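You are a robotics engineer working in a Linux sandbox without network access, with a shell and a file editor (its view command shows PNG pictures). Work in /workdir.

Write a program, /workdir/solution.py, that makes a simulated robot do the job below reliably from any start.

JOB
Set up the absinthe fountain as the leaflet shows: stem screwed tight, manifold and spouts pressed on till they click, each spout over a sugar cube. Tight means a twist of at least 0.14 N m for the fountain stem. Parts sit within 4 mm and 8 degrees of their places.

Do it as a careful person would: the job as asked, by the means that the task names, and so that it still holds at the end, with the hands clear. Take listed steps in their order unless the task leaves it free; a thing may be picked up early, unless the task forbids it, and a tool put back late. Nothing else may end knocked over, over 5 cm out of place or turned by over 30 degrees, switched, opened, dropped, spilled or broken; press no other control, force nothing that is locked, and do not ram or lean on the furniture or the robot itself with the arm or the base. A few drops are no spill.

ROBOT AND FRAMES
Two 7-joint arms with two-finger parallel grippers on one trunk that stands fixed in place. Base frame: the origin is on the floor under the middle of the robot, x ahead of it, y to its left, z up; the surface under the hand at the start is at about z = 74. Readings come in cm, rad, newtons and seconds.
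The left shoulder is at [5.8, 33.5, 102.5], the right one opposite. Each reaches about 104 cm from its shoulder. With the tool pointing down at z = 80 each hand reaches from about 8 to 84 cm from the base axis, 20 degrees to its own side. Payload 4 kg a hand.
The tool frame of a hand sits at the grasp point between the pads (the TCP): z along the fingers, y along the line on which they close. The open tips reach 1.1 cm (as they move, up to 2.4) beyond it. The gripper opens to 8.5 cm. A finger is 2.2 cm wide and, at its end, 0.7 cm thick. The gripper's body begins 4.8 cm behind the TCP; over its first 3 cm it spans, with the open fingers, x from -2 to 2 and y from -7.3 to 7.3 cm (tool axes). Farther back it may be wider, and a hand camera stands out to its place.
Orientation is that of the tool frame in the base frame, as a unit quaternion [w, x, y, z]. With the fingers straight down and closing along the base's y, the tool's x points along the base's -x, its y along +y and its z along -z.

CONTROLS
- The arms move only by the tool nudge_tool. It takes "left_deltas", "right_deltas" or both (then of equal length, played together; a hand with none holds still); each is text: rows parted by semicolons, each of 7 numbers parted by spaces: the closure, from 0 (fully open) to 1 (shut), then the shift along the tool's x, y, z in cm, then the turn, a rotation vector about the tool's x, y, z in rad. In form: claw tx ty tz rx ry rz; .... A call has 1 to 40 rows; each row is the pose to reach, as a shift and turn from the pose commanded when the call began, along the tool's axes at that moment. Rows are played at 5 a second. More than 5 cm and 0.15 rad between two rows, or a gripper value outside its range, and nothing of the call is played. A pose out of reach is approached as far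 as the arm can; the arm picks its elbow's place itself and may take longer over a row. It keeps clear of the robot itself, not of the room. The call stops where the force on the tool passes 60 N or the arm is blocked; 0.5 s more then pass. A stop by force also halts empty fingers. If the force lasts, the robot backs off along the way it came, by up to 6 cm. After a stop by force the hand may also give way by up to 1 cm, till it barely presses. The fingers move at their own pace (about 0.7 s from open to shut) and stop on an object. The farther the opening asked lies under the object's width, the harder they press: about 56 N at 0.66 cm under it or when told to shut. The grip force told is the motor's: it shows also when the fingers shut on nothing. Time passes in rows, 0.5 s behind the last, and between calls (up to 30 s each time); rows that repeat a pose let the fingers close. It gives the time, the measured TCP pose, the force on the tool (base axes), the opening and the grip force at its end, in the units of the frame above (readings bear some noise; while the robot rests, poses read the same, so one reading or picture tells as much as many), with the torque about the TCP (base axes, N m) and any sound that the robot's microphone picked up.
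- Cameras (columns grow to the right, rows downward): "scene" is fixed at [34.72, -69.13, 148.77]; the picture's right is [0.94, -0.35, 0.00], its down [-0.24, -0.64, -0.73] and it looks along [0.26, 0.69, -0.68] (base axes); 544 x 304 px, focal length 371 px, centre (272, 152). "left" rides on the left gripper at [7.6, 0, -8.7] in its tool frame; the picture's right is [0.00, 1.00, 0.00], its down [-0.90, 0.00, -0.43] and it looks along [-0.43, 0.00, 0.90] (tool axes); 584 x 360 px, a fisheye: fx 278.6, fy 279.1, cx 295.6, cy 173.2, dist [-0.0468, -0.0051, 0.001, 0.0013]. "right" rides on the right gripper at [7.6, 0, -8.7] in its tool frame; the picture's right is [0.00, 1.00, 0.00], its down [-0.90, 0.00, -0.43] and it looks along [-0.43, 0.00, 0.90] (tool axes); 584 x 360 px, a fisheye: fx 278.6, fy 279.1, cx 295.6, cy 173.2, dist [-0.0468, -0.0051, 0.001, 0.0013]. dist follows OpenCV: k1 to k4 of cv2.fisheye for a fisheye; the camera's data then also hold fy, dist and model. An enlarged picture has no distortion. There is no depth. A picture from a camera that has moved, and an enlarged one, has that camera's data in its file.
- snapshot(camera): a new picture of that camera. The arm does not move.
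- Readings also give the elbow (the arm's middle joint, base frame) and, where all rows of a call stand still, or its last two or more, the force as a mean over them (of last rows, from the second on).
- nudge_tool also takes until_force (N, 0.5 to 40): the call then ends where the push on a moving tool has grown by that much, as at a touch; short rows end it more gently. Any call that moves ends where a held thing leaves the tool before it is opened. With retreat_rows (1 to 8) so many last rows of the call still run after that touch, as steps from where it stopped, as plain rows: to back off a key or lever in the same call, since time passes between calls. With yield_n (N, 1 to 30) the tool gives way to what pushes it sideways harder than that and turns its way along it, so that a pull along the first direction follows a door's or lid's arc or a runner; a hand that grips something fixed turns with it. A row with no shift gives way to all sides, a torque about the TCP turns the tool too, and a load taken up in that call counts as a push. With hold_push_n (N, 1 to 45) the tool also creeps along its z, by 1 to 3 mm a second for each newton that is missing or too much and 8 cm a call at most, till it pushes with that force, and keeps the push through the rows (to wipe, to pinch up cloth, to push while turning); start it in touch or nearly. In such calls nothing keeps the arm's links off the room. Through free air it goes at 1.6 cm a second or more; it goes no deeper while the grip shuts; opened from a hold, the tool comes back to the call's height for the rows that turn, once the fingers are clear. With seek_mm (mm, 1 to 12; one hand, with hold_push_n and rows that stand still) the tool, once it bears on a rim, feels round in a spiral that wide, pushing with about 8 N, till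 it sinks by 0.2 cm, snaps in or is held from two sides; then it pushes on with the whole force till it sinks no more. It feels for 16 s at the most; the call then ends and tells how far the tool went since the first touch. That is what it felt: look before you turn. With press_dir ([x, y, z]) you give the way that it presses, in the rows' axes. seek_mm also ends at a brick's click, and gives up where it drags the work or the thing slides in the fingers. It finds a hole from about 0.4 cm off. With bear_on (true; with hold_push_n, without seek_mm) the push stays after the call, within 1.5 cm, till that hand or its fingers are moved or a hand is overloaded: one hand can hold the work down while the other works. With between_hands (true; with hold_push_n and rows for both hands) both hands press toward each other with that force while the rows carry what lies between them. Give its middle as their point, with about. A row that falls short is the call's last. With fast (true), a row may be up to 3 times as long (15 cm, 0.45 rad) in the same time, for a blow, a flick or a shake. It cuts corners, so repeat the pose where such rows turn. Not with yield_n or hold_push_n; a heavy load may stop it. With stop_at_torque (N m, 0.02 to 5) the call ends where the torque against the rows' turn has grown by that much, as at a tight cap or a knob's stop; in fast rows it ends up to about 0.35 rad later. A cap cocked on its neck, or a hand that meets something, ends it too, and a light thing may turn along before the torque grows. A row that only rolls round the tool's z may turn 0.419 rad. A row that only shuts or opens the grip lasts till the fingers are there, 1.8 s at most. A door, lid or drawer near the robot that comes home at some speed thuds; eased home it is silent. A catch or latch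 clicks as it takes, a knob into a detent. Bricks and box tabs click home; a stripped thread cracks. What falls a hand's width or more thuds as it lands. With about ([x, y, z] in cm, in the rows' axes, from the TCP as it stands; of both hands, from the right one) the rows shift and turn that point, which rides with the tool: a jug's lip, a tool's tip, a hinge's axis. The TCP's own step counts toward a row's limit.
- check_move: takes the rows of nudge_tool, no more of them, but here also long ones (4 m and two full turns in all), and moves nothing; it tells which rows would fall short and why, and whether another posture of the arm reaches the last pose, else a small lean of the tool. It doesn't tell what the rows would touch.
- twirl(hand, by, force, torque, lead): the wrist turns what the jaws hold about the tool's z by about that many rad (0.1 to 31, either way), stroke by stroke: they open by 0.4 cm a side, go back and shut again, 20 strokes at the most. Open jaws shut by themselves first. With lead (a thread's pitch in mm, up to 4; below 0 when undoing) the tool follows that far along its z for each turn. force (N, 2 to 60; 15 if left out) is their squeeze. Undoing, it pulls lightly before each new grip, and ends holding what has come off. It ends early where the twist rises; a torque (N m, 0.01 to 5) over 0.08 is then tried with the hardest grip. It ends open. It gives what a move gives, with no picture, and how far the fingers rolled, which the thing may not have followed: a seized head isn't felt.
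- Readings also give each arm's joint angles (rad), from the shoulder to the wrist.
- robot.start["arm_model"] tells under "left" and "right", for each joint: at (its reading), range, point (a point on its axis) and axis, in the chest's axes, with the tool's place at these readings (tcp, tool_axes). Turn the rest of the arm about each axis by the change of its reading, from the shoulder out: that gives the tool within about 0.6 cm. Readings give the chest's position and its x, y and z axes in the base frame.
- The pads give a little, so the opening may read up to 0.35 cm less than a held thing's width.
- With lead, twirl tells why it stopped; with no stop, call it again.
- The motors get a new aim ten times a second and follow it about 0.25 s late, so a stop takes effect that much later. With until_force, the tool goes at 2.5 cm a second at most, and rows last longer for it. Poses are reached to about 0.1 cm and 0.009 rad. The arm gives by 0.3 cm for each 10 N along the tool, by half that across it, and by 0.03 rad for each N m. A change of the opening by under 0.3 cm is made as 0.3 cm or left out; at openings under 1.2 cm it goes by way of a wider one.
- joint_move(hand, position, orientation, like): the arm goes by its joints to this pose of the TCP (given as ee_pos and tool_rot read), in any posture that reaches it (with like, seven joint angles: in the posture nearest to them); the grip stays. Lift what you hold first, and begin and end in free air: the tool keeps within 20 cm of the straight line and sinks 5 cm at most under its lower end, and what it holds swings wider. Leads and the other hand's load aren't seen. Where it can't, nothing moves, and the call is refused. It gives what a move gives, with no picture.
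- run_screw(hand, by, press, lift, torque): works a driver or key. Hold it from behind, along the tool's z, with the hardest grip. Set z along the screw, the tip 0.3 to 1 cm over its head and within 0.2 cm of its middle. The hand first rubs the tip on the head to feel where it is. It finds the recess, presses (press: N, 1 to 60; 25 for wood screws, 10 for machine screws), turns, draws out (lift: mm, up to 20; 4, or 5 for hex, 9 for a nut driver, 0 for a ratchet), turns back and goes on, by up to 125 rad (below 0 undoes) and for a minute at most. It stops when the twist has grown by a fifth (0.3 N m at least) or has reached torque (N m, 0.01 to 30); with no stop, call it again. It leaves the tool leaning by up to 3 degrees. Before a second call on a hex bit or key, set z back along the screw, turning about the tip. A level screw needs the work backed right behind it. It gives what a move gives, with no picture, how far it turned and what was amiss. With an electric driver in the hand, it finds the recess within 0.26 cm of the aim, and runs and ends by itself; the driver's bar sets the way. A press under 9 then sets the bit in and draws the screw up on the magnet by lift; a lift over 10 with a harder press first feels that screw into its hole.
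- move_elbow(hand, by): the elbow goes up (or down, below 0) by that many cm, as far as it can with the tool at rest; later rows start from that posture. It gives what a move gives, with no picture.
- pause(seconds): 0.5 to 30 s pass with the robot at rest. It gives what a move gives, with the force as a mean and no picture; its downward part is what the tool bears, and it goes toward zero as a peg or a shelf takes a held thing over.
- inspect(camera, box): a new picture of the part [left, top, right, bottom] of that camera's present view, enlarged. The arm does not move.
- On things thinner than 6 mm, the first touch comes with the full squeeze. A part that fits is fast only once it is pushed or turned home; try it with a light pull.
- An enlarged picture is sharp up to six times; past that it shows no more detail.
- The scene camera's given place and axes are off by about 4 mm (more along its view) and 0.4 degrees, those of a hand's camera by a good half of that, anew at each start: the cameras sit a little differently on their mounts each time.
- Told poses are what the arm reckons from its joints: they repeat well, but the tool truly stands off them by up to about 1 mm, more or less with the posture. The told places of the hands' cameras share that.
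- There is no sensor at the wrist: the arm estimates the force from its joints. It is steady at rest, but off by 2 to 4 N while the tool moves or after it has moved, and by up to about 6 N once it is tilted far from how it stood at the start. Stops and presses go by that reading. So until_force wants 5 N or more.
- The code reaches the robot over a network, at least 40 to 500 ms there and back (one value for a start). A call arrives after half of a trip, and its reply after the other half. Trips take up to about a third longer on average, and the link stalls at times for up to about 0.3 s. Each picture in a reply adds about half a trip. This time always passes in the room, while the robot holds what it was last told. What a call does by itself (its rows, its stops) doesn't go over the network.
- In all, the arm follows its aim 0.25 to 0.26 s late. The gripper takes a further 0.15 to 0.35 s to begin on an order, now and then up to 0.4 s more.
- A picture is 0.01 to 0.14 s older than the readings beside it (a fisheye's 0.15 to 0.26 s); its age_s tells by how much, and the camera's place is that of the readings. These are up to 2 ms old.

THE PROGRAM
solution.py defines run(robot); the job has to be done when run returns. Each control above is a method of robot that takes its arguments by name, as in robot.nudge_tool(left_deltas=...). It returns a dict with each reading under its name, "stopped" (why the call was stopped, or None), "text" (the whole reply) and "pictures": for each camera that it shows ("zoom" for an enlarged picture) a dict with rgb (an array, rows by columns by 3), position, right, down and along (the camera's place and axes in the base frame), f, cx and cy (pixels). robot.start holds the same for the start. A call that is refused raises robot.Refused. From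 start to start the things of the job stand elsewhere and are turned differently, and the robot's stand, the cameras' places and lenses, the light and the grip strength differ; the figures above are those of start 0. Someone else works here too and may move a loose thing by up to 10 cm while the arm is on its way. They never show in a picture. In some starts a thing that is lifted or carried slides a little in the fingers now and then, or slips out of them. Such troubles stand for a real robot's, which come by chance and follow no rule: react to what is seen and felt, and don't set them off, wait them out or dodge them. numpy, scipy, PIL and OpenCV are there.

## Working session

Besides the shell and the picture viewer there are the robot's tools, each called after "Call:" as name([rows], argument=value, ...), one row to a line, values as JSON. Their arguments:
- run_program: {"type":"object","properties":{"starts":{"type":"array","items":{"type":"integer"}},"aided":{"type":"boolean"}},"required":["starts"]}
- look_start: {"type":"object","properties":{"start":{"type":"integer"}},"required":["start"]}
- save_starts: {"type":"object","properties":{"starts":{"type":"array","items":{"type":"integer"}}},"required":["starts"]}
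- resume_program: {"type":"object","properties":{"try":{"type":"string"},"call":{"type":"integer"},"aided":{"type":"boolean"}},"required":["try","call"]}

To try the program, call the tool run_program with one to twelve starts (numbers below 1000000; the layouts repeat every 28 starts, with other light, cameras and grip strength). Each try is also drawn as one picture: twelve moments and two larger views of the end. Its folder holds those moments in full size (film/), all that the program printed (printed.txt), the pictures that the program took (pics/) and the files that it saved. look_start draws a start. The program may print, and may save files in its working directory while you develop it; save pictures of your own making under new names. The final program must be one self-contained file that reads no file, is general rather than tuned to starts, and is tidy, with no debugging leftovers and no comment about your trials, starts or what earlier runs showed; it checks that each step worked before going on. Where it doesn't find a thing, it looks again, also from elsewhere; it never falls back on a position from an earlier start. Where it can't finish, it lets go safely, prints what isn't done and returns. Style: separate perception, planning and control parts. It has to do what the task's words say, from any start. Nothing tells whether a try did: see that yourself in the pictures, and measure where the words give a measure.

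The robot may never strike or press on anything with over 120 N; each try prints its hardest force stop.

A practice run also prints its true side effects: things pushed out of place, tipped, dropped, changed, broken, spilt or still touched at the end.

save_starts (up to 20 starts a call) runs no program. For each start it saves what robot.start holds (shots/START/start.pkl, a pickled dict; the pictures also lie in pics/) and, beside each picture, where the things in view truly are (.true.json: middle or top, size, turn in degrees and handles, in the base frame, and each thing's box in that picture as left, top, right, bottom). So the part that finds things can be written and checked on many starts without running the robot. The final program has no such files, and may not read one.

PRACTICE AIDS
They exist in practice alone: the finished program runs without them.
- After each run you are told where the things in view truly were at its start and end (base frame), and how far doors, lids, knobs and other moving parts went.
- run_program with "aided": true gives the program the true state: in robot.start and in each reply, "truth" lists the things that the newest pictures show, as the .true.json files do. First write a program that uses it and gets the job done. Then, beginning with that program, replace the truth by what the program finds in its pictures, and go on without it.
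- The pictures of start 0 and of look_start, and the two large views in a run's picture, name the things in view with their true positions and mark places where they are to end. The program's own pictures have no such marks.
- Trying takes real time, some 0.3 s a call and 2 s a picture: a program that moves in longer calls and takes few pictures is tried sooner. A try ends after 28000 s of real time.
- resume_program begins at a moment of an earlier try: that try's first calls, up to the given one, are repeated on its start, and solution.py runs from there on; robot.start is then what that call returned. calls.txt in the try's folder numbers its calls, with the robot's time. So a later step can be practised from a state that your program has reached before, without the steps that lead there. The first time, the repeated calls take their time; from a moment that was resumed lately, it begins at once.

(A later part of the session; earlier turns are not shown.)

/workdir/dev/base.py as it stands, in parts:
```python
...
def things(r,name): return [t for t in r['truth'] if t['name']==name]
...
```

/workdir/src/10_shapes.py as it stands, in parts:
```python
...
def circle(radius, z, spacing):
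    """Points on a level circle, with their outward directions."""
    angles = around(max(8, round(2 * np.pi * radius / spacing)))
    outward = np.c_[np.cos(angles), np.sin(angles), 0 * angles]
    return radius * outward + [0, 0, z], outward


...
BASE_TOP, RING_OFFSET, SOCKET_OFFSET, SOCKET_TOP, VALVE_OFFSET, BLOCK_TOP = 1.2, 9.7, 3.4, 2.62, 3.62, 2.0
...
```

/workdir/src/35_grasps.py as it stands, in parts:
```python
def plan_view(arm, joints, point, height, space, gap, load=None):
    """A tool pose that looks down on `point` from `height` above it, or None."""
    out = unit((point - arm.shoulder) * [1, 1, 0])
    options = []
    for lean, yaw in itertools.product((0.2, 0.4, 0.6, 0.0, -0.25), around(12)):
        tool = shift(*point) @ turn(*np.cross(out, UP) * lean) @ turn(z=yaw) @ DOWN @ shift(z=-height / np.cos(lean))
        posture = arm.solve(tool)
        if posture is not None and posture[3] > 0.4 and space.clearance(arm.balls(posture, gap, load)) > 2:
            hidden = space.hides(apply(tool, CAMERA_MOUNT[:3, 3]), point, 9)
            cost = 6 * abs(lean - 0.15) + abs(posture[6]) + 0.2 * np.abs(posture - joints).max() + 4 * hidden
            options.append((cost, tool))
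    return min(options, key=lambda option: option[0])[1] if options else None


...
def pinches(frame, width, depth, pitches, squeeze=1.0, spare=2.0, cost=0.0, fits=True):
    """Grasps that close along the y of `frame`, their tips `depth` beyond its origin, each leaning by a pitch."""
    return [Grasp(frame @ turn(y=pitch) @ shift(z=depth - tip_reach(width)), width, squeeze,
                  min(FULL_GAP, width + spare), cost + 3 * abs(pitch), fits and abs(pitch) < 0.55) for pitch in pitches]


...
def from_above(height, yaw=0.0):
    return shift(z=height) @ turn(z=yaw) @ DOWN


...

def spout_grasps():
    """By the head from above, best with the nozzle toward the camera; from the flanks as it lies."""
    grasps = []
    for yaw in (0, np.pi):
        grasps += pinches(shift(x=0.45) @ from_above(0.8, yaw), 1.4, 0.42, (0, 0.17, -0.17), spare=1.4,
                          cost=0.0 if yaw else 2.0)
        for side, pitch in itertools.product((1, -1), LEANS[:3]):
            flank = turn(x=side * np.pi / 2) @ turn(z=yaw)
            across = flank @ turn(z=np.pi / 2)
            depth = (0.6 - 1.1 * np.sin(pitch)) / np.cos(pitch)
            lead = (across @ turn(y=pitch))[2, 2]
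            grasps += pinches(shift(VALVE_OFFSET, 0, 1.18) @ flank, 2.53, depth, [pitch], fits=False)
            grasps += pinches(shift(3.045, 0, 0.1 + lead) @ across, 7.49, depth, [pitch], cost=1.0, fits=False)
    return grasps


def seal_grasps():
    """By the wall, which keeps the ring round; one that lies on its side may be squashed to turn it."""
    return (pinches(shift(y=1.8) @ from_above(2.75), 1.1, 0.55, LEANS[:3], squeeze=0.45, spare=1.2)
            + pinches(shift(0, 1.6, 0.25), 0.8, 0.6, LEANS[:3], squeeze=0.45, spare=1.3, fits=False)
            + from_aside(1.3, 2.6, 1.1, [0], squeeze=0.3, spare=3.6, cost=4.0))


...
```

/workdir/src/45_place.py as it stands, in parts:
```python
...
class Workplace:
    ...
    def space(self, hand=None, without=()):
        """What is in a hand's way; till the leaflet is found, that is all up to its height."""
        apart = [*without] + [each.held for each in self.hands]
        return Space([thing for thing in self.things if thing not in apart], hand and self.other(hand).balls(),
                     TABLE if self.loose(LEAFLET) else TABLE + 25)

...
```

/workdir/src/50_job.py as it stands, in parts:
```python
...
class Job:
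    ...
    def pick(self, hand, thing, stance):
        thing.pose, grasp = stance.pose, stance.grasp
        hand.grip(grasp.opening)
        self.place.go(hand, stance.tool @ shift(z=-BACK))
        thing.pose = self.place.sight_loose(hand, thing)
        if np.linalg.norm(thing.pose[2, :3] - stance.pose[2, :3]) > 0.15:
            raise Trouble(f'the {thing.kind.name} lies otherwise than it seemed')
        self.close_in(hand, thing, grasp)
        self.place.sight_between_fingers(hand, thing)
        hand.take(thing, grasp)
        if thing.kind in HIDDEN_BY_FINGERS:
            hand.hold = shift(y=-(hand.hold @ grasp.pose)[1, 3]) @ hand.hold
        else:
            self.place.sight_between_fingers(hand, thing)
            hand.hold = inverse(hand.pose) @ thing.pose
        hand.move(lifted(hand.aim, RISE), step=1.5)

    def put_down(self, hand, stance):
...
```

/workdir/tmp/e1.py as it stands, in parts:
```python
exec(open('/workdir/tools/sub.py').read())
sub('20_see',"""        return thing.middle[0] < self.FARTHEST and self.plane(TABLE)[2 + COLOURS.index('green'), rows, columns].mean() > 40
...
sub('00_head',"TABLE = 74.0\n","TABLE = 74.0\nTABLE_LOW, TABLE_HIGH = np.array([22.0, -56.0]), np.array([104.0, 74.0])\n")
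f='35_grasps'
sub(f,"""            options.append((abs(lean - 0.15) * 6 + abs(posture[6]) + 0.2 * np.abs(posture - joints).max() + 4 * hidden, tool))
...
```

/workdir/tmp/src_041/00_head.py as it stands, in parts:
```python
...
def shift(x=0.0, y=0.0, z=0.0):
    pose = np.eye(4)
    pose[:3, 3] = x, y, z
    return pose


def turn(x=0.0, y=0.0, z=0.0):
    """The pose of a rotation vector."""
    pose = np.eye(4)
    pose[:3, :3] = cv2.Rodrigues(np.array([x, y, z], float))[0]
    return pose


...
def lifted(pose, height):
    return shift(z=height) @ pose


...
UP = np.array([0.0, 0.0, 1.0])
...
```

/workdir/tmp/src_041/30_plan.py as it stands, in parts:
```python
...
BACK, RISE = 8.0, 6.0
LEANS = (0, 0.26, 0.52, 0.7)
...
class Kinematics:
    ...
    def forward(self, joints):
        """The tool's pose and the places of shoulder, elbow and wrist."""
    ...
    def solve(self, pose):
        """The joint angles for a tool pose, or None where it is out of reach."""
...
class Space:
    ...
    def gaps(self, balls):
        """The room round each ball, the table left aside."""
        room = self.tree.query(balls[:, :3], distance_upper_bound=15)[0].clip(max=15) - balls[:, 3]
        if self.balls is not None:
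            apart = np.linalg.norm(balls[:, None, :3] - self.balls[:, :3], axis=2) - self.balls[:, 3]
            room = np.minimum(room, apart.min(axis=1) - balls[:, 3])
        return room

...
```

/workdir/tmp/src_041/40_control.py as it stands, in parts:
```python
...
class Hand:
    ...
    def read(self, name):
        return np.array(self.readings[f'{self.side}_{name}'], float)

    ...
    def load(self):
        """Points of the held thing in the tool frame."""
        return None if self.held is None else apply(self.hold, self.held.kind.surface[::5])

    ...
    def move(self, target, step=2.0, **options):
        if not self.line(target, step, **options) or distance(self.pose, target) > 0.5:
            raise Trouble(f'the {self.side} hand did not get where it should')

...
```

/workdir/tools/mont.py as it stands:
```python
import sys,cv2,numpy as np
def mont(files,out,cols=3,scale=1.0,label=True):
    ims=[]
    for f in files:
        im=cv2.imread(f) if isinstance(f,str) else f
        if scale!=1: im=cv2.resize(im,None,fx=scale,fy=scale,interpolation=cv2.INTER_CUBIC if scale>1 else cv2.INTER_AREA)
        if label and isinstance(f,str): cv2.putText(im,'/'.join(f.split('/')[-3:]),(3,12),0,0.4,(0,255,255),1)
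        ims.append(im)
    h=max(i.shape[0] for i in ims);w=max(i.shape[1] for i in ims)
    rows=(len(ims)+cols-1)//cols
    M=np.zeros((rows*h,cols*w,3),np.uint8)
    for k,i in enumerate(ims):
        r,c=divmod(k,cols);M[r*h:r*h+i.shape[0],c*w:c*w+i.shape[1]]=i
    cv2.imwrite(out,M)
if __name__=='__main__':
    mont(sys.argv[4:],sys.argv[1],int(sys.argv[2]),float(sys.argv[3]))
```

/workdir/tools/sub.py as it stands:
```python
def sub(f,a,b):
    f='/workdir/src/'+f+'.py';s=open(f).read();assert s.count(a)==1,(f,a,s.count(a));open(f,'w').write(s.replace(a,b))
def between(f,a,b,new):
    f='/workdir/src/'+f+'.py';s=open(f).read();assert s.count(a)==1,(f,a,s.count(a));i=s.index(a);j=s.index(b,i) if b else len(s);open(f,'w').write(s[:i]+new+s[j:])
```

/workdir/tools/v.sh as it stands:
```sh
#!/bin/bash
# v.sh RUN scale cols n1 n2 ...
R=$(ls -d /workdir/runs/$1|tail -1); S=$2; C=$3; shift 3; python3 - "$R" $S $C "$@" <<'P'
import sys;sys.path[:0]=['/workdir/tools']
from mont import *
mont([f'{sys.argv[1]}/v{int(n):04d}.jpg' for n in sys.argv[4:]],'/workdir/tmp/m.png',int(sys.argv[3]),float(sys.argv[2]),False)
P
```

```bash
cd /workdir; sed -n 1,30p src/10_shapes.py; cat > tmp/ed.py <<'EOF'
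exec(open('/workdir/tools/sub.py').read())
sub('35_grasps','''def plan_view(arm, joints, point''','''def plan_lift(arm, joints, space, gap, load):
    """The way in which to lift a load: straight up, or aslant where something hangs over it."""
    def room(way, shares):
        return min(space.gaps(balls + [*way * share, 0]).min() for share in shares)

    tool, balls = arm.forward(joints)[0], arm.balls(joints, gap, load)
    if room(RISE * UP, (0.5, 0.75, 1)) > -0.1:
        return RISE * UP
    ways = [way for aside in (3, 6) for way in circle(aside, RISE, aside / 2)[0]
            if arm.solve(shift(*way) @ tool) is not None]
    return max([RISE * UP, *ways], key=lambda way: room(way, (0.25, 0.5, 0.75, 1)))


def plan_view(arm, joints, point''')
sub('50_job','''        hand.move(lifted(hand.aim, RISE), step=1.5)
''','''        way = plan_lift(hand.arm, hand.joints, self.place.space(), hand.gap, hand.load())
        hand.move(shift(*way) @ hand.aim, step=1.5)
''')
between('35_grasps','def spout_grasps():','def seal_grasps():','''def spout_grasps():
    """By the head from above, best with the nozzle toward the camera; from the flanks as it lies.

    The steep and shallow ones among the latter are for a spout that has fallen between other things.
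    """
    grasps = []
    for yaw in (0, np.pi):
        grasps += pinches(shift(x=0.45) @ from_above(0.8, yaw), 1.4, 0.42, (0, 0.17, -0.17), spare=1.4,
                          cost=0.0 if yaw else 2.0)
        for flank in (turn(x=side * np.pi / 2) @ turn(z=yaw) for side in (1, -1)):
            across = flank @ turn(z=np.pi / 2)
            for pitch in LEANS[:3]:
                depth, lead = (0.6 - 1.1 * np.sin(pitch)) / np.cos(pitch), (across @ turn(y=pitch))[2, 2]
                grasps += pinches(shift(VALVE_OFFSET, 0, 1.18) @ flank, 2.53, depth, [pitch], fits=False)
                grasps += pinches(shift(3.045, 0, 0.1 + lead) @ across, 7.49, depth, [pitch], cost=1.0, fits=False)
            for x, z, width, cost in ((VALVE_OFFSET, 1.18, 2.53, 3), (0, -0.1, 2.71, 4), (6.1, -0.06, 2.08, 5)):
                grasps += pinches(shift(x, 0, z) @ flank, width, 0.5, (0, 0.4, 0.8), spare=1.2, cost=cost, fits=False)
    return grasps


''')
EOF
python3 tmp/ed.py && tools/build.sh debug fall; cat tmp/pb3.py | head -40
```

```text
# ------------------------------------------------------------------- shapes

def spread_along(corners, spacing):
    """Points along a polyline, with its direction at each."""
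    points, directions = [], []
    for a, b in zip(corners[:-1], corners[1:]):
        count = max(1, round(np.linalg.norm(b - a) / spacing))
        points.append(a + np.outer((np.arange(count) + 0.5) / count, b - a))
        directions.append(np.tile(unit(b - a), (count, 1)))
    return np.vstack(points), np.vstack(directions)


def circle(radius, z, spacing):
    """Points on a level circle, with their outward directions."""
    angles = around(max(8, round(2 * np.pi * radius / spacing)))
    outward = np.c_[np.cos(angles), np.sin(angles), 0 * angles]
    return radius * outward + [0, 0, z], outward


def within(polygon, x, y):
    inside = np.zeros(x.shape, bool)
    for (x0, y0), (x1, y1) in zip(polygon, np.roll(polygon, -1, axis=0)):
        if y0 != y1:
            inside ^= ((y0 > y) != (y1 > y)) & (x < x0 + (y - y0) * (x1 - x0) / (y1 - y0))
    return inside


class Lathe:
    """A solid of revolution; its profile (r, z) runs up the outside and down the inside."""

2266 solution.py
exec(open('tools/lib.py').read())
st=pickle.load(open('shots/1/start.pkl','rb'))
arms=[Kinematics(st['arm_model'][s],st['chest position']) for s in('left','right')]
rng=np.random.default_rng(int(sys.argv[1]));H=turn(z=np.pi)
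steps=[(STEM,shift(z=1.8)),(GLASS,shift(9.7,0,1.2)),(GLASS,shift(-9.7,0,1.2)),(GRILLE,shift(9.7,0,9.3)),(GRILLE,shift(-9.7,0,9.3)),(CUBE,shift(9.7,0,10.05)),(CUBE,shift(-9.7,0,10.05)),(MANIFOLD,shift(z=12.85)),(SPOUT,shift(3.4,0,15.5))]
def flank(x,z,w,pitches,d0=0.6,spare=2.0):
    return [g for yaw in(0,np.pi) for side in(1,-1) for p in pitches for g in pinches(shift(x,0,z)@turn(x=side*np.pi/2)@turn(z=yaw),w,(d0-1.1*np.sin(p))/np.cos(p),[p],fits=False,spare=spare)]
sets={'now':GRASPS[SPOUT]}
k=SPOUT;N=0;R=[]
while N<30:
    B=shift(rng.uniform(46,70),rng.uniform(2,22),TABLE)@turn(z=rng.uniform(0,6.3))
    things=[Thing(BASE,B)]+[Thing(a,B@g) for a,g in steps];sp=Space(things);rest=k.rests[rng.integers(2)]
    P=B@shift(rng.uniform(-13,13),rng.uniform(-4.5,4.5),1.2)@turn(z=rng.uniform(0,6.3))@rest
    th=Thing(k,P);S=th.surface()
    if sp.tree.query(S[S[:,2]>75.55])[0].min()<0.3: continue
    N+=1;r=[int(bool(stances(itertools.product(arms,g),k,P,sp))) for g in sets.values()]
    R.append(r+[int(any(r) or plan_rake(arms,th,sp) is not None)])
R=np.array(R);print(list(sets),R.sum(0),'cum',np.maximum.accumulate(R,axis=1).sum(0))
```

```bash
cd /workdir; timeout 500 python3 tmp/pb3.py 1; cp -r src tmp/src_043
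```

```text
['now'] [12 24] cum [12 24]
```

Call:
run_program(starts=[89,95,96,97], aided=true)

```text
start 89: the program ran to its end; ended at 1220 s after 464 calls; force stops 0; side effects: none; picture: runs/043_start89/film.png
truly, at the start (base frame, cm): fountain base middle [70.7, 15.0, 75.5], turned 82.0 degrees; absinthe glass middle [75.2, 47.8, 78.4], turned -43.0 degrees; sugar grille middle [58.4, -2.2, 74.8], turned 108.0 degrees; sugar cube middle [70.5, -13.5, 76.8], turned -82.0 degrees; absinthe glass middle [45.7, 22.9, 78.4], turned -152.0 degrees; sugar grille middle [73.4, 36.3, 74.8], turned 90.0 degrees; sugar cube middle [71.5, -17.1, 76.8], turned -68.0 degrees; drip spout middle [57.9, 6.4, 74.7], turned 26.0 degrees; drip spout middle [78.2, -14.9, 74.7], turned -77.0 degrees; rubber seal middle [63.9, -30.4, 75.5], turned -153.0 degrees; water globe middle [74.8, -32.3, 79.5], turned -19.0 degrees; fountain lid middle [39.5, -14.3, 76.0], turned -39.0 degrees; fountain stem middle [47.3, 34.0, 75.6], turned -133.0 degrees; manifold middle [56.7, -14.4, 76.5], turned 29.0 degrees; spout block middle [69.8, -15.6, 75.0], turned -75.0 degrees
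truly, at the end (base frame, cm): fountain base middle [70.7, 15.0, 75.5], turned 82.0 degrees; absinthe glass middle [72.0, 24.7, 79.6], turned -82.0 degrees; sugar grille middle [69.5, 5.3, 84.1], turned 114.0 degrees; sugar cube middle [72.1, 24.7, 84.8], turned -8.0 degrees; absinthe glass middle [69.5, 5.3, 79.6], turned -164.0 degrees; sugar grille middle [72.1, 24.8, 84.1], turned 74.0 degrees; sugar cube middle [69.6, 5.4, 84.8], turned -100.0 degrees; drip spout middle [67.6, 11.4, 75.9], turned -16.0 degrees; drip spout middle [71.6, 21.4, 90.0], turned 82.0 degrees; rubber seal middle [63.9, -30.4, 75.5], turned -153.0 degrees; water globe middle [74.8, -32.3, 79.5], turned -19.0 degrees; fountain lid middle [39.5, -14.3, 76.0], turned -39.0 degrees; fountain stem middle [70.7, 15.0, 82.0], turned -111.0 degrees; manifold middle [70.7, 15.0, 89.3], turned 82.0 degrees
   . the spout slipped out of the left hand
   . there is no way to bring the spout to its place
   . there is no way to bring the spout to its place
   . there is no way to bring the spout to its place
   . there is no way to bring the spout to its place
   . there is no way to bring the spout to its place
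   . there is no way to bring the spout to its place
   . there is no way to bring the spout to its place
   . there is no way to bring the spout to its place
spout FAILED ['-3.9 2.6 2.0', '-3.9 2.6 2.0', '-3.9 2.6 2.0', '-4.0 2.7 2.0', '-4.0 2.7 2.0', '-4.0 2.7 2.0', '-4.0 2.7 2.0', '-4.0 2.7 2.0']
Not done: a spout is not in its place.
Not done: a seal is not in its place.
Not done: a globe is not in its place.
Not done: a lid is not in its place.

start 95: the program ran to its end; ended at 1768 s after 651 calls; force stops 0; side effects: none; picture: runs/043_start95/film.png
truly, at the start (base frame, cm): fountain base middle [60.0, 5.0, 75.5], turned -90.0 degrees; absinthe glass middle [69.7, 15.4, 78.4], turned -5.0 degrees; sugar grille middle [46.0, 26.4, 74.8], turned 109.0 degrees; sugar cube middle [69.3, -17.8, 76.8], turned -76.0 degrees; absinthe glass middle [64.5, 55.6, 78.4], turned 16.0 degrees; sugar grille middle [49.3, 7.2, 74.8], turned -173.0 degrees; sugar cube middle [70.6, -21.4, 76.8], turned -62.0 degrees; drip spout middle [78.8, 2.3, 74.7], turned -118.0 degrees; drip spout middle [78.4, -8.4, 74.7], turned -90.0 degrees; rubber seal middle [54.1, -41.1, 75.5], turned 15.0 degrees; water globe middle [69.5, -43.2, 79.5], turned 129.0 degrees; fountain lid middle [47.4, -1.7, 76.0], turned 55.0 degrees; fountain stem middle [71.8, 35.4, 75.6], turned -18.0 degrees; manifold middle [69.7, 0.6, 76.5], turned -83.0 degrees; spout block middle [68.8, -20.0, 75.0], turned -69.0 degrees
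truly, at the end (base frame, cm): fountain base middle [60.0, 5.0, 75.5], turned -90.0 degrees; absinthe glass middle [60.1, 14.9, 79.6], turned -7.0 degrees; sugar grille middle [60.1, -4.8, 84.1], turned 94.0 degrees; sugar cube middle [60.1, 15.0, 84.8], turned -90.0 degrees; absinthe glass middle [60.1, -4.8, 79.6], turned -26.0 degrees; sugar grille middle [60.1, 14.9, 84.1], turned -145.0 degrees; sugar cube middle [60.2, -4.6, 84.8], turned -90.0 degrees; drip spout middle [37.7, 3.9, 75.8], turned 1.0 degrees; drip spout middle [60.0, 11.5, 90.0], turned 90.0 degrees; rubber seal middle [70.2, 5.3, 76.2], turned 102.0 degrees; water globe middle [69.5, -43.2, 79.5], turned 129.0 degrees; fountain lid middle [47.4, -1.7, 76.0], turned 55.0 degrees; fountain stem middle [60.0, 5.0, 82.0], turned 107.0 degrees; manifold middle [60.0, 5.0, 89.3], turned -89.0 degrees
   . the spout slipped out of the right hand
  in hand True
spout RECOVERED ['-11.8 6.1 0.8']
   . the seal had to be pushed to where a hand gets at it
   . the seal had to be pushed to where a hand gets at it
   . the seal had to be pushed to where a hand gets at it
   . the seal had to be pushed to where a hand gets at it
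   . the seal had to be pushed to where a hand gets at it
   . the right fingers did not close on the seal
   . the seal had to be pushed to where a hand gets at it
   . the right fingers did not close on the seal
seal FAILED ['4.1 3.0 2.7', '5.5 -7.2 2.2', '5.2 -7.6 2.2', '4.6 -8.1 2.2', '3.2 -8.4 2.2', '1.6 -9.4 2.2', '1.7 -9.4 2.2', '0.2 -10.3 2.2']
Not done: a spout is not in its place.
Not done: a seal is not in its place.
Not done: a globe is not in its place.
Not done: a lid is not in its place.

start 96: the program ran to its end; ended at 1037 s after 405 calls; force stops 0; side effects: none; picture: runs/043_start96/film.png
truly, at the start (base frame, cm): fountain base middle [54.8, 2.6, 75.5], turned -90.0 degrees; absinthe glass middle [51.2, 23.5, 78.4], turned -73.0 degrees; sugar grille middle [68.4, 2.2, 74.8], turned -106.0 degrees; sugar cube middle [70.9, -11.6, 76.8], turned -89.0 degrees; absinthe glass middle [66.3, 25.3, 78.4], turned -69.0 degrees; sugar grille middle [47.0, 38.5, 74.8], turned 179.0 degrees; sugar cube middle [71.5, -15.4, 76.8], turned -75.0 degrees; drip spout middle [62.8, 12.5, 74.7], turned 89.0 degrees; drip spout middle [47.3, -19.5, 74.7], turned 75.0 degrees; rubber seal middle [49.7, -34.6, 75.5], turned 74.0 degrees; water globe middle [78.4, -34.9, 79.5], turned -92.0 degrees; fountain lid middle [55.7, -25.9, 76.0], turned -80.0 degrees; fountain stem middle [60.6, 43.1, 75.6], turned -117.0 degrees; manifold middle [35.9, -7.3, 76.5], turned -113.0 degrees; fountain leaflet middle [86.3, 6.5, 87.3], turned -90.0 degrees; spout block middle [70.0, -13.7, 75.0], turned -82.0 degrees
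truly, at the end (base frame, cm): fountain base middle [54.8, 2.5, 75.5], turned -90.0 degrees; absinthe glass middle [54.7, 12.4, 79.6], turned -88.0 degrees; sugar grille middle [54.8, 12.5, 84.1], turned -90.0 degrees; sugar cube middle [54.9, 12.4, 84.8], turned -90.0 degrees; absinthe glass middle [55.0, -7.3, 79.6], turned -114.0 degrees; sugar grille middle [55.0, -7.2, 84.1], turned 120.0 degrees; sugar cube middle [54.8, -7.3, 84.8], turned -90.0 degrees; drip spout middle [54.7, 9.0, 90.0], turned 91.0 degrees; drip spout middle [51.2, 1.1, 75.8], turned -33.0 degrees; rubber seal middle [49.7, -34.6, 75.5], turned 74.0 degrees; water globe middle [78.4, -34.9, 79.5], turned -92.0 degrees; fountain lid middle [55.7, -25.9, 76.0], turned -80.0 degrees; fountain stem middle [54.8, 2.5, 82.0], turned 92.0 degrees; manifold middle [54.8, 2.5, 89.3], turned -89.0 degrees
   . there is no way to bring the spout to its place
   . there is no way to bring the spout to its place
   . there is no way to bring the spout to its place
   . there is no way to bring the spout to its place
   . there is no way to bring the spout to its place
   . there is no way to bring the spout to its place
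   . there is no way to bring the spout to its place
   . there is no way to bring the spout to its place
spout FAILED ['-1.1 3.7 2.0', '-1.1 3.7 2.0', '-1.1 3.7 2.0', '-1.1 4.0 2.0', '-1.1 4.0 2.0', '-1.1 4.0 2.0', '-1.1 4.0 2.0', '-1.2 3.9 2.0']
Not done: a spout is not in its place.
Not done: a seal is not in its place.
Not done: a globe is not in its place.
Not done: a lid is not in its place.

start 97: the program ran to its end; ended at 997 s after 422 calls; force stops 0; side effects: none; picture: runs/043_start97/film.png
truly, at the start (base frame, cm): fountain base middle [61.0, 10.2, 75.5], turned 168.0 degrees; absinthe glass middle [64.2, 34.6, 78.4], turned -26.0 degrees; sugar grille middle [42.7, 24.5, 74.8], turned 47.0 degrees; sugar cube middle [67.2, -6.1, 76.8], turned -99.0 degrees; absinthe glass middle [71.8, 50.3, 78.4], turned 42.0 degrees; sugar grille middle [53.2, 35.3, 74.8], turned -117.0 degrees; sugar cube middle [67.1, -9.9, 76.8], turned -85.0 degrees; drip spout middle [39.9, -13.3, 74.7], turned 161.0 degrees; drip spout middle [79.5, -13.4, 74.7], turned -156.0 degrees; rubber seal middle [45.8, -26.5, 75.5], turned -72.0 degrees; water globe middle [72.6, -27.2, 79.5], turned -63.0 degrees; fountain lid middle [46.8, -2.2, 76.0], turned -178.0 degrees; fountain stem middle [61.9, 24.0, 75.6], turned -11.0 degrees; manifold middle [37.9, 10.2, 76.5], turned -133.0 degrees; spout block middle [65.9, -8.0, 75.0], turned -92.0 degrees; fountain leaflet middle [87.9, 15.0, 87.3], turned -90.0 degrees
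truly, at the end (base frame, cm): fountain base middle [61.0, 10.3, 75.5], turned 168.0 degrees; absinthe glass middle [51.5, 12.2, 79.6], turned -53.0 degrees; sugar grille middle [51.5, 12.2, 84.1], turned 36.0 degrees; sugar cube middle [51.7, 12.2, 84.8], turned -12.0 degrees; absinthe glass middle [70.6, 8.1, 79.6], turned 2.0 degrees; sugar grille middle [70.6, 8.2, 84.1], turned -128.0 degrees; sugar cube middle [70.6, 8.2, 84.8], turned -101.0 degrees; drip spout middle [54.7, 11.7, 90.0], turned 168.0 degrees; drip spout middle [37.5, 4.1, 75.8], turned 1.0 degrees; rubber seal middle [36.0, 0.0, 75.5], turned 1.0 degrees; water globe middle [72.6, -27.2, 79.5], turned -63.0 degrees; fountain lid middle [46.8, -2.2, 76.0], turned -178.0 degrees; fountain stem middle [61.0, 10.3, 82.0], turned -101.0 degrees; manifold middle [61.0, 10.3, 89.3], turned 167.0 degrees; spout block middle [65.9, -8.0, 75.0], turned -92.0 degrees
  in hand True
spout RECOVERED ['-2.7 3.4 2.0']
   . the seal lies otherwise than it seemed
seal RECOVERED ['0.2 4.5 2.7', '0.1 4.1 2.8']
n(robot)
         ~~~~^^^^^^^
  File "solution.py", line 2135, in run
    Job(robot).run()
    ~~~~~~~~~~~~~~^^
  File "solution.py", line 2250, in _falls
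    if not _retry(self,drop,3): continue
           ~~~~~~^^^^^^^^^^^^^
  File "solution.py", line 2227, in _retry
    try: self.get_ready(afresh=k%4==3);return f() or True
                                              ~^^
  File "solution.py", line 2247, in drop
    st=min(ok,key=lambda o:o[0].cost)[0];hand=self.by_arm[st.arm];T=P@inverse(thing.pose)@st.tool
       ~~~^^^^^^^^^^^^^^^^^^^^^^^^^^^
ValueError: min() iterable argument is empty
```

```bash
cd /workdir; cat tools/cl.py | head -30; grep -n "DROPPED\|== AT" runs/043_start95/log.txt; cat dev/debug.py
```

```text
#!/usr/bin/env python3
# cl.py RUN kind [maxlines] [regex]: compact log of the steps of one kind
import sys,re,glob
run,kind=sys.argv[1:3];mx=int(sys.argv[3]) if len(sys.argv)>3 else 40;rx=sys.argv[4] if len(sys.argv)>4 else '.'
on=False;n=0
for l in open(glob.glob(f'/workdir/runs/{run}')[-1]+'/log.txt'):
    l=l.rstrip()
    if l.startswith('== plan'): on=l.split()[2]==kind or kind=='all';n=0
    if not on: continue
    m=re.match(r'#(\d+)\s+(\w+)/(\w+) (\w+) s=(\S+) \(was (.*?)\) moved (\S+ \S+ \S+) (\S+)deg c=(\S+ \S+ \S+) tilt=(\S+) yaw=(\S+)(?: \| TRUE d=(\S+ \S+ \S+) tilt=(\S+) yaw=(\S+) z=\[(\S+),)?',l)
    if m:
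        g=m.groups();o=f"{g[0]} {g[1][:6]}/{g[2][6:10]} {g[3][:4]} {g[4]}({g[5]}) mv {g[6]} {g[7]} t{g[9]}"+(f" |d {g[11]} t{g[12]} z{g[14]}" if g[11] else '')
        o=o.replace('0.','.')
    else:
        m=re.match(r'#(\d+) \S+ (\w) (\w+) (.*?) ?p=(\S+ \S+ \S+) F=(\S+ \S+ \S+) g=(\S+) ?(.*)',l)
        if m:
            g=m.groups();ex=re.sub(r'stopped in row \d+ \(\w+ hand\): ','',g[7])[:70]
            if not(ex or 'until_force=6' in g[3] or 'until_force=8' in g[3] or abs(float(g[5].split()[2]))>6 or rx=='ALL'): continue
            o=f"{g[0]} {g[1]} {g[3].replace('until_force=','uf')[:8]} p {g[4]} F {g[5]} g{g[6]} {ex}"
        else: o=l[:150]
    if rx!='ALL' and not re.search(rx,o): continue
    n+=1
    if n<=mx: print(o)
338:== DROPPED spout -8.81 3.77 5.96
352:== AT -11.79 6.06 0.75
427:== DROPPED seal 3.94 2.93 6.32
438:== AT 4.07 2.96 2.70
461:== AT 5.49 -7.23 2.19
482:== AT 5.18 -7.62 2.19
513:== AT 4.59 -8.14 2.19
532:== AT 3.21 -8.39 2.19
552:== AT 1.57 -9.44 2.19
575:== AT 1.73 -9.44 2.19
605:== AT 0.22 -10.28 2.19

# ---- dev only: logging
import time as _time, pickle as _pickle, traceback as _tb, sys as _sys
np.set_printoptions(precision=2,suppress=True,linewidth=200)
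def LOG(*a):
    with open('log.txt','a') as f: f.write(' '.join(map(str,a))+'\n')
_print=print
def print(*a): LOG('!!',*a);_print(*a)
_call=Hand.call
_N=[0];_TRUTH=[[]];_REC=[]
_f=lambda v,n=2:' '.join(f'{x:.{n}f}' for x in v)
def _logged(s,control,**kw):
    _N[0]+=1;got=[]
    class R:
        Refused=s.robot.Refused
        def __getattr__(_,n):
            def g(**k): r=getattr(real,n)(**k);got.append(r);return r
            return g
    real=s.robot;s.robot=R()
    try: return _call(s,control,**kw)
    except Trouble as e:
        LOG('#'+str(_N[0]),s.side[0],control,'TROUBLE',e);raise
    finally:
        s.robot=real
        if got:
            r=got[0]
            if control in('snapshot','inspect'):
                _TRUTH[0]=r.get('truth') or []
                if r.get('heard'): LOG(f"#{_N[0]} {control} heard: {r['heard']}")
            else:
                extra=[l for l in r['text'].split('\n') if not l.startswith(('t:','left_','right_','chest','left joints','right joints'))]
                extra=[l.replace("the force on the tool changed by as much as was asked; the commanded pose now lies on the row's line, as far along as the tool got","UNTIL")[:330] for l in extra]
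                o=' '.join(f'{k}={v}' for k,v in kw.items() if k not in('hand','position','orientation','like') and 'deltas' not in k)
                LOG(f"#{_N[0]} {r.get('t')} {s.side[0]} {control[:5]} {o} p={_f(s.pose[:3,3])} F={_f(s.force,1)} g={s.gap}/{s.read('gripper_force')} {' | '.join(extra)}")
Hand.call=_logged
_LONG={'base':'fountain base','glass':'absinthe glass','grille':'sugar grille','cube':'sugar cube','spout':'drip spout','seal':'rubber seal','globe':'water globe','lid':'fountain lid','stem':'fountain stem','manifold':'manifold'}
_BOX={'base':(0,0,1.5),'glass':(0,0,4.4),'grille':(0,0,.85),'cube':(0,0,.8),'spout':(3.125,0,.475),'seal':(0,0,1.5),'globe':(0,0,5.5),'lid':(0,0,2.05),'stem':(0,0,6.2),'manifold':(0,0,2.5)}
def _vs(kind,pose):
    c=apply(pose,_BOX[kind.name]);ts=[t for t in _TRUTH[0] if t['name']==_LONG[kind.name]]
    o=f'c={_f(c)} tilt={np.degrees(tilt_of(pose)):.1f} yaw={np.degrees(yaw_of(pose)):.1f}'
    if ts:
        t=min(ts,key=lambda t:np.linalg.norm(c-t['centre']));o+=f" | TRUE d={_f(c-t['centre'])} tilt={t['tilt']} yaw={t['yaw']} z={t['foot_top_z']}"
    return o
def _note(kind,pose,P,s,v,doubt,pivot,who,extra=''):
    LOG(f"#{_N[0]}    {who[1]}/{who[0]} {kind.name} s={s:.2f} (was {judge(kind,pose,[v])[0]:.2f}{extra}) moved {_f(apply(P,kind.middle)-apply(pose,kind.middle))} {np.degrees(np.linalg.norm(rotation_vector(P@inverse(pose)))):.1f}deg",_vs(kind,P))
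    im=v.rgb[:,:,::-1].copy();im[~v.valid]//=2
    for u in v.project(kind.edges(P,v.eye)[0]): cv2.circle(im,(int(u[0]*16),int(u[1]*16)),14,(0,0,255),-1,cv2.LINE_AA,4)
    cv2.putText(im,f'{_N[0]} {who[1]} {s:.2f}',(4,24),0,0.8,(0,255,255),2);cv2.imwrite(f'v{_N[0]:04d}.jpg',im)
    _REC.append(dict(n=_N[0],who=who,kind=kind.name,pose=pose,P=P,s=s,doubt=doubt,pivot=pivot,truth=[t for t in _TRUTH[0] if t['name']==_LONG[kind.name]],
        view={k:(cv2.imencode('.png',np.uint8(x))[1] if k in('rgb','valid') else x) for k,x in v.__dict__.items() if k not in('edges','colours')}))
_fit=fit;_LAST=[]
def fit(kind,pose,views,doubt,pivot=None):
    P,s=_fit(kind,pose,views,doubt,pivot);_LAST.append(s)
    who=[_sys._getframe(k).f_code.co_name for k in(1,2)]
    if who[0].startswith(('sight','tell')): _note(kind,pose,P,s,views[0],doubt,pivot,[w.strip('<>') for w in who])
    return P,s
def _wrap(f):
    def g(kind,pose,views,doubts,pivot,*m):
        who=[_sys._getframe(k).f_code.co_name for k in(1,2)]
        if who[0]=='fit_widely': return f(kind,pose,views,doubts,pivot,*m)
        _LAST.clear();P,s=f(kind,pose,views,doubts,pivot,*m)
        L=_LAST[:len(doubts)]+([max(_LAST[len(doubts):])] if len(_LAST)>len(doubts) else [])
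        _note(kind,pose,P,s,views[0],doubts,pivot,[w.strip('<>') for w in who],' '+'/'.join(f'{x:.2f}' for x in L))
        return P,s
    return g
fit_sparingly=_wrap(fit_sparingly);fit_widely=_wrap(fit_widely)
_pr=plan_rake
def plan_rake(arms,thing,space):
    r=_pr(arms,thing,space);LOG('== rake',thing.kind.name,_f(thing.middle,1),r and ('LR'[int(r[0].shoulder[1]<0)],_f(apply(r[1],[0,0,2.45]),1),_f(apply(r[2],[0,0,2.45]),1),_f(r[1][:3,2])));return r
_pt=plan_transfer
def plan_transfer(arms,thing,*a,**k):
    T=_pt(arms,thing,*a,**k);nm=lambda st:'LR'[int(st.arm.shoulder[1]<0)]+f'{st.cost:.1f} w{st.grasp.width} tilt {180-np.degrees(tilt_of(st.tool)):.0f}'
    LOG('== plan',thing.kind.name,_f(thing.middle,1),nm(T.pick),'meet' if T.meeting else '>',nm(T.place),'final' if T.final else 'relay',_f(T.place.pose[:3,3],1));return T
_id=Overview.identify
def _identify(s,wanted,*a):
    r=_id(s,wanted,*a)
    if wanted: LOG('== found',len(r),'of',sum(wanted.values()),[(t.kind.name,_f(t.middle,1),round(np.degrees(tilt_of(t.pose)))) for t in r])
    return r
Overview.identify=_identify
_run=run
def run(robot):
    t=_time.time()
    try: _run(robot)
    except Exception: LOG(_tb.format_exc());_print(_tb.format_exc()[-600:])
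    LOG('== real',round(_time.time()-t),'calls',_N[0]);_pickle.dump(_REC,open('rec.pkl','wb'))
```

View /workdir/runs/043_start95/film.png

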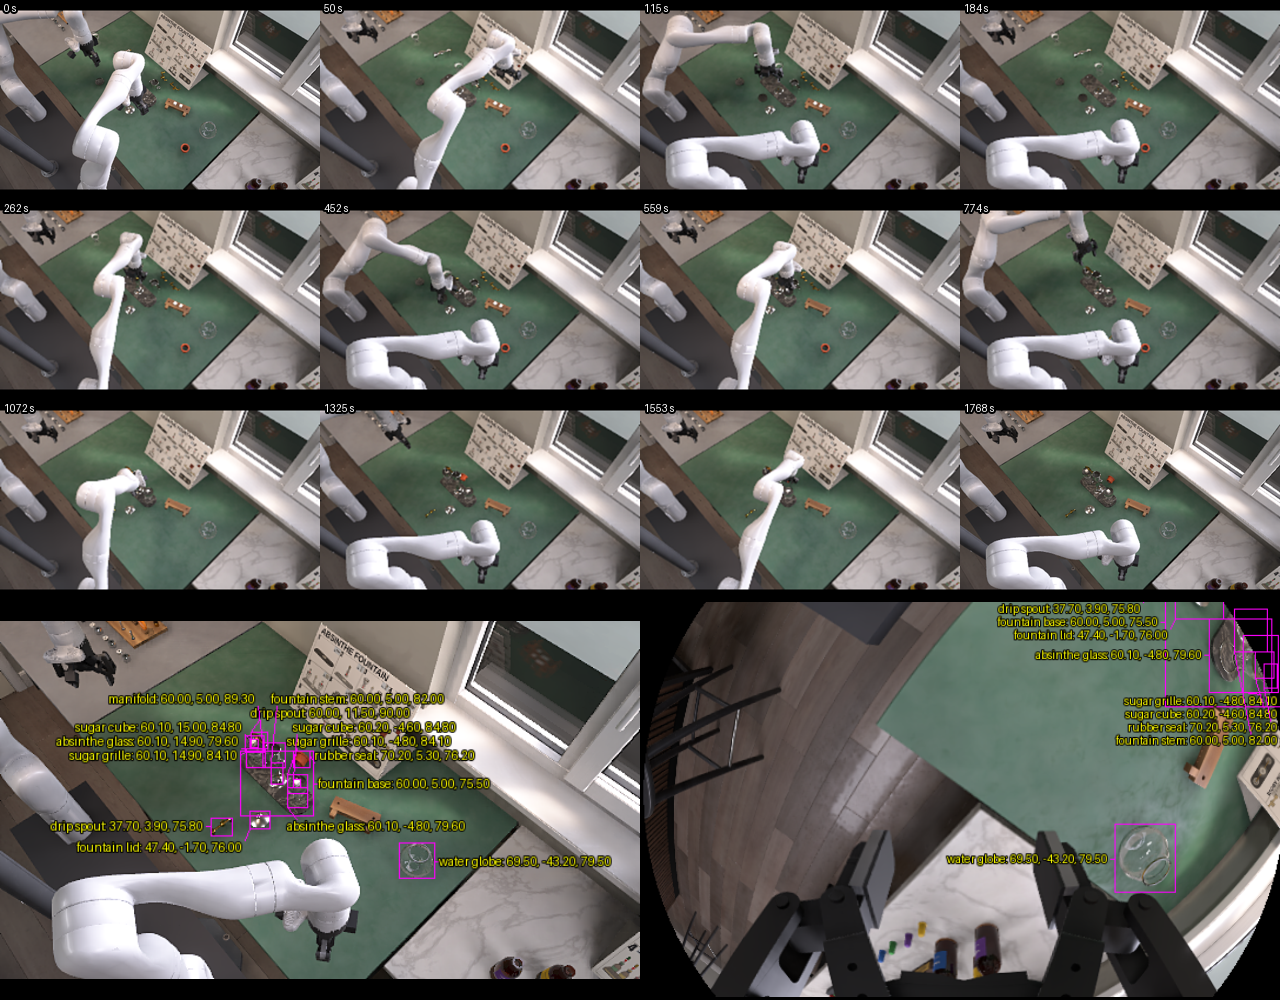

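```bash
cd /workdir; sed -n '427,640p' runs/043_start95/log.txt | grep -v "joint\b" | grep -v " joint " | cut -c1-230 | grep -v "nudge  p=" | head -70
```

```text
== DROPPED seal 3.94 2.93 6.32
== found 1 of 1 [('seal', '57.1 9.0 76.7', 0)]
== AT 4.07 2.96 2.70
#456    sight_loose/genexpr seal s=0.86 (was 0.48 0.86/0.90/0.90) moved 0.04 -0.08 0.00 0.0deg c=57.14 8.97 76.70 tilt=0.0 yaw=0.0 | TRUE d=0.14 -0.03 0.00 tilt=0 yaw=19.0 z=[75.2, 78.2]
#456    sight_loose/genexpr seal s=0.48 (was 0.38 0.41/0.48/0.55) moved -0.16 0.08 -0.36 7.2deg c=56.94 9.12 76.34 tilt=172.8 yaw=0.2 | TRUE d=-0.06 0.12 -0.36 tilt=0 yaw=19.0 z=[75.2, 78.2]
== rake seal 57.2 9.0 76.7 ('L', '51.7 7.3 76.6', '62.2 10.5 76.6', '0.77 -0.02 -0.64')
#460 1161.0 l nudge until_force=9 p=49.85 7.34 78.08 F=-1.2 -2.1 -0.3 g=0.0/39.3 
#461 1166.2 l nudge until_force=9 p=60.38 10.64 78.13 F=-4.0 -0.9 0.9 g=0.0/39.3 
!!    . the seal had to be pushed to where a hand gets at it
== found 1 of 1 [('seal', '67.3 10.5 76.2', 79)]
== AT 5.49 -7.23 2.19
#479    sight_loose/genexpr seal s=0.77 (was 0.43 0.67/0.77/0.77) moved -0.19 0.11 -0.11 1.8deg c=67.10 10.62 76.09 tilt=80.3 yaw=5.4 | TRUE d=-0.10 0.02 -0.11 tilt=81 yaw=-54.0 z=[73.2, 79.3]
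== rake seal 67.1 10.6 76.1 ('L', '65.0 13.3 76.7', '68.7 8.6 76.7', '-0.00 -0.75 -0.66')
#484 1245.1 l nudge until_force=9 p=64.97 15.09 78.24 F=3.7 -1.2 -0.3 g=0.0/27.6 
#485 1246.9 l nudge until_force=9 p=66.22 13.70 78.52 F=3.1 0.0 3.0 g=0.0/28.0 stopped in row 6 (left hand): UNTIL
!!    . the seal had to be pushed to where a hand gets at it
== found 1 of 1 [('seal', '67.7 10.2 76.2', 79)]
== AT 5.18 -7.62 2.19
#499    sight_loose/genexpr seal s=0.76 (was 0.42 0.68/0.76/0.77) moved -0.18 0.10 -0.03 2.2deg c=67.50 10.30 76.17 tilt=80.2 yaw=12.3 | TRUE d=-0.10 0.10 -0.03 tilt=81 yaw=-55.0 z=[73.1, 79.4]
== rake seal 67.5 10.3 76.2 ('L', '65.9 14.5 76.0', '69.5 5.2 76.0', '-0.09 -0.17 -0.98')
#502 1290.1 l nudge until_force=9 p=66.10 14.83 78.37 F=1.0 -1.2 1.6 g=0.0/41.1 
#503 1292.2 l nudge until_force=9 p=67.11 12.28 78.58 F=1.0 3.2 3.9 g=0.0/41.0 stopped in row 8 (left hand): UNTIL
!!    . the seal had to be pushed to where a hand gets at it
== found 4 of 4 [('seal', '68.2 9.6 76.2', 79), ('spout', '37.3 3.7 74.8', 90), ('globe', '69.6 -43.0 79.4', 0), ('lid', '47.5 -1.5 76.0', 0)]
== AT 4.59 -8.14 2.19
#541    sight_loose/genexpr seal s=0.78 (was 0.43 0.68/0.78/0.79) moved -0.23 0.05 -0.18 3.1deg c=67.97 9.65 76.02 tilt=80.2 yaw=29.2 | TRUE d=-0.13 0.05 -0.18 tilt=81 yaw=-47.0 z=[73.0, 79.4]
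== rake seal 68.0 9.7 76.0 ('L', '66.8 12.7 76.4', '70.1 4.3 76.4', '-0.05 -0.28 -0.96')
#544 1424.8 l nudge until_force=9 p=66.84 13.30 78.78 F=0.0 0.9 0.9 g=0.0/40.6 
#545 1426.6 l nudge until_force=9 p=67.78 11.54 79.56 F=-0.6 2.3 4.6 g=0.0/41.2 stopped in row 6 (left hand): UNTIL
!!    . the seal had to be pushed to where a hand gets at it
== found 1 of 1 [('seal', '68.5 8.2 76.2', 79)]
== AT 3.21 -8.39 2.19
#561    sight_loose/genexpr seal s=0.81 (was 0.43 0.71/0.81/0.81) moved -0.29 -0.03 -0.08 2.0deg c=68.17 8.19 76.12 tilt=80.5 yaw=-1.2 | TRUE d=-0.13 -0.01 -0.08 tilt=81 yaw=72.0 z=[72.8, 79.6]
== rake seal 68.2 8.2 76.1 ('L', '66.5 12.4 76.0', '69.4 4.9 76.0', '-0.09 -0.17 -0.98')
#564 1500.7 l nudge until_force=9 p=66.71 12.84 78.32 F=2.1 0.4 1.2 g=0.0/41.3 
#565 1503.2 l nudge until_force=9 p=68.10 9.10 78.94 F=0.4 0.6 0.5 g=0.0/40.6 stopped in row 10 (left hand): UNTIL
!!    . the seal had to be pushed to where a hand gets at it
== found 1 of 1 [('seal', '69.5 6.6 76.2', 79)]
== AT 1.57 -9.44 2.19
#581    sight_loose/genexpr seal s=0.71 (was 0.44 0.64/0.71/0.72) moved -0.17 0.19 -0.07 1.8deg c=69.35 6.78 76.13 tilt=80.3 yaw=75.0 | TRUE d=-0.05 0.18 0.03 tilt=81 yaw=97.0 z=[72.6, 79.7]
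#583 1549.7 r nudge until_force=9 p=68.97 6.36 77.25 F=-0.1 -1.0 0.2 g=6.24/0.0 
#584    pick/sight_between_fingers seal s=0.77 (was 0.45) moved 0.05 -0.11 0.00 0.3deg c=69.40 6.67 76.13 tilt=80.3 yaw=74.7 | TRUE d=-0.00 0.07 0.03 tilt=81 yaw=97.0 z=[72.6, 79.7]
!!    . the right fingers did not close on the seal
== found 1 of 1 [('seal', '69.5 6.8 76.2', 79)]
== AT 1.73 -9.44 2.19
#606    sight_loose/genexpr seal s=0.79 (was 0.44 0.70/0.79/0.80) moved -0.25 0.12 -0.21 2.4deg c=69.26 6.87 75.99 tilt=80.6 yaw=8.9 | TRUE d=-0.14 0.07 -0.11 tilt=81 yaw=97.0 z=[72.6, 79.7]
== rake seal 69.3 6.9 76.0 ('L', '67.7 10.9 75.9', '69.9 5.3 75.9', '-0.09 -0.17 -0.98')
#609 1638.3 l nudge until_force=9 p=67.87 11.33 78.29 F=-0.2 1.2 1.1 g=0.0/39.8 
#610 1640.7 l nudge until_force=9 p=69.03 8.51 78.82 F=-0.4 1.2 1.1 g=0.0/39.3 stopped in row 9 (left hand): UNTIL
!!    . the seal had to be pushed to where a hand gets at it
== found 4 of 4 [('seal', '70.4 5.2 76.2', 79), ('spout', '37.5 3.4 74.8', 90), ('globe', '69.6 -43.0 79.4', 0), ('lid', '47.5 -1.6 76.0', 0)]
== AT 0.22 -10.28 2.19
#644    sight_loose/genexpr seal s=0.71 (was 0.38 0.61/0.71/0.71) moved -0.18 0.02 0.01 2.7deg c=70.19 5.26 76.21 tilt=80.0 yaw=66.2 | TRUE d=-0.01 0.06 0.01 tilt=81 yaw=101.0 z=[73.0, 79.4]
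#646 1753.5 r nudge until_force=9 p=69.84 4.94 77.49 F=0.0 -1.6 0.2 g=6.24/0.0 
#647    pick/sight_between_fingers seal s=0.78 (was 0.60) moved -0.02 -0.04 0.00 0.1deg c=70.16 5.22 76.21 tilt=80.0 yaw=66.2 | TRUE d=-0.04 0.02 0.01 tilt=81 yaw=101.0 z=[73.0, 79.4]
!!    . the right fingers did not close on the seal
!! seal FAILED ['4.1 3.0 2.7', '5.5 -7.2 2.2', '5.2 -7.6 2.2', '4.6 -8.1 2.2', '3.2 -8.4 2.2', '1.6 -9.4 2.2', '1.7 -9.4 2.2', '0.2 -10.3 2.2']
!! Not done: a spout is not in its place.
!! Not done: a seal is not in its place.
!! Not done: a globe is not in its place.
!! Not done: a lid is not in its place.
== real 1864 calls 651
```

```bash
cd /workdir; grep -n "^#58[2-7] \|^#64[5-9] \|^#650" runs/043_start95/log.txt | cut -c1-200; sed -n '/^SEAL = /,/^GLOBE/p' src/10_shapes.py; sed -n '/^SPOUT = /,/^SEAL/p' src/10_shapes.py; tools/v.sh runs/043_start95 0.6 2 584 647
```

```text
557:#582 1547.1 r nudge  p=68.70 4.91 81.95 F=-0.8 -1.9 -0.4 g=6.24/0.0 
558:#583 1549.7 r nudge until_force=9 p=68.97 6.36 77.25 F=-0.1 -1.0 0.2 g=6.24/0.0 
559:#584    pick/sight_between_fingers seal s=0.77 (was 0.45) moved 0.05 -0.11 0.00 0.3deg c=69.40 6.67 76.13 tilt=80.3 yaw=74.7 | TRUE d=-0.00 0.07 0.03 tilt=81 yaw=97.0 z=[72.6, 79.7]
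560:#585 1551.3 r nudge  p=69.04 6.31 77.34 F=-1.0 -0.9 1.0 g=3.97/50.7 
561:#586 1552.6 r nudge  p=69.04 6.31 77.34 F=-1.1 -0.8 0.9 g=6.24/0.1 
563:#587 1553.4 l nudge  p=33.01 45.99 105.96 F=0.0 0.8 1.1 g=8.48/0.1 
611:#645 1750.9 r nudge  p=69.36 3.63 82.05 F=1.1 -1.4 0.3 g=6.24/0.0 
612:#646 1753.5 r nudge until_force=9 p=69.84 4.94 77.49 F=0.0 -1.6 0.2 g=6.24/0.0 
613:#647    pick/sight_between_fingers seal s=0.78 (was 0.60) moved -0.02 -0.04 0.00 0.1deg c=70.16 5.22 76.21 tilt=80.0 yaw=66.2 | TRUE d=-0.04 0.02 0.01 tilt=81 yaw=101.0 z=[73.0, 79.4]
614:#648 1756.1 r nudge  p=69.90 4.88 77.54 F=1.8 0.4 2.9 g=3.97/50.8 
615:#649 1757.3 r nudge  p=69.85 4.89 77.43 F=-0.5 -2.1 -0.9 g=6.21/0.0 
618:#650 1758.8 r nudge  p=68.95 2.86 85.10 F=-1.0 -0.8 -1.1 g=6.21/0.0 
SEAL = Kind('seal', [
    Lathe([(1.6, 0), (2.0, 0), (2.0, 2.5), (2.4, 2.5), (2.4, 3.0), (1.65, 3.0), (1.56, 2.72), (1.6, 0)], 'red')],
    rests=[np.eye(4), lying(2.2, 1.5, -0.197), shift(z=3.0) @ DOWN])
GLOBE = Kind('globe', [
SPOUT = Kind('spout', [
    rod(0.4, -1.45, 0, 'gold'),
    Lathe([(0, 0.04), (0.68, 0.04), (0.68, 1.14), (0.6, 1.26), (0, 1.26)], 'gold'),
    Lathe([(0, 0), (0.75, 0), (0.75, 1.35), (0, 1.43)], 'gold', shift(x=VALVE_OFFSET)),
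    Prism(rectangle(1.51, 0.24), 1.45, 2.42, 'gold', shift(x=VALVE_OFFSET)),
    Lathe([(0.33 * np.sin(angle), -0.33 * np.cos(angle)) for angle in np.linspace(0, np.pi, 7)], 'gold',
          shift(6.4, 0, -0.13) @ turn(x=np.pi / 2)),
    *[pipe(a, b, 0.33, 'gold') for a, b in itertools.pairwise(
        [(0.7, 0, 0.65), (5.62, 0, 0.65), (6.01, 0, 0.55), (6.3, 0, 0.26), (6.4, 0, -0.13), (6.4, 0, -1.1)])]],
    rests=[shift(z=0.75) @ turn(x=side * np.pi / 2) @ shift(-3.125, 0, -0.475) for side in (1, -1)],
    period=2 * np.pi)
SEAL = Kind('seal', [ls: cannot access '/workdir/runs/runs/043_start95': No such file or directory
[ WARN:0@0.012] global loadsave.cpp:275 findDecoder imread_('/v0584.jpg'): can't open/read file: check file path/integrity
Traceback (most recent call last):
  File "<stdin>", line 3, in <module>
  File "/workdir/tools/mont.py", line 6, in mont
    if scale!=1: im=cv2.resize(im,None,fx=scale,fy=scale,interpolation=cv2.INTER_CUBIC if scale>1 else cv2.INTER_AREA)
                    ~~~~~~~~~~^^^^^^^^^^^^^^^^^^^^^^^^^^^^^^^^^^^^^^^^^^^^^^^^^^^^^^^^^^^^^^^^^^^^^^^^^^^^^^^^^^^^^^^^
cv2.error: OpenCV(4.12.0) /io/opencv/modules/imgproc/src/resize.cpp:4208: error: (-215:Assertion failed) !ssize.empty() in function 'resize'
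```

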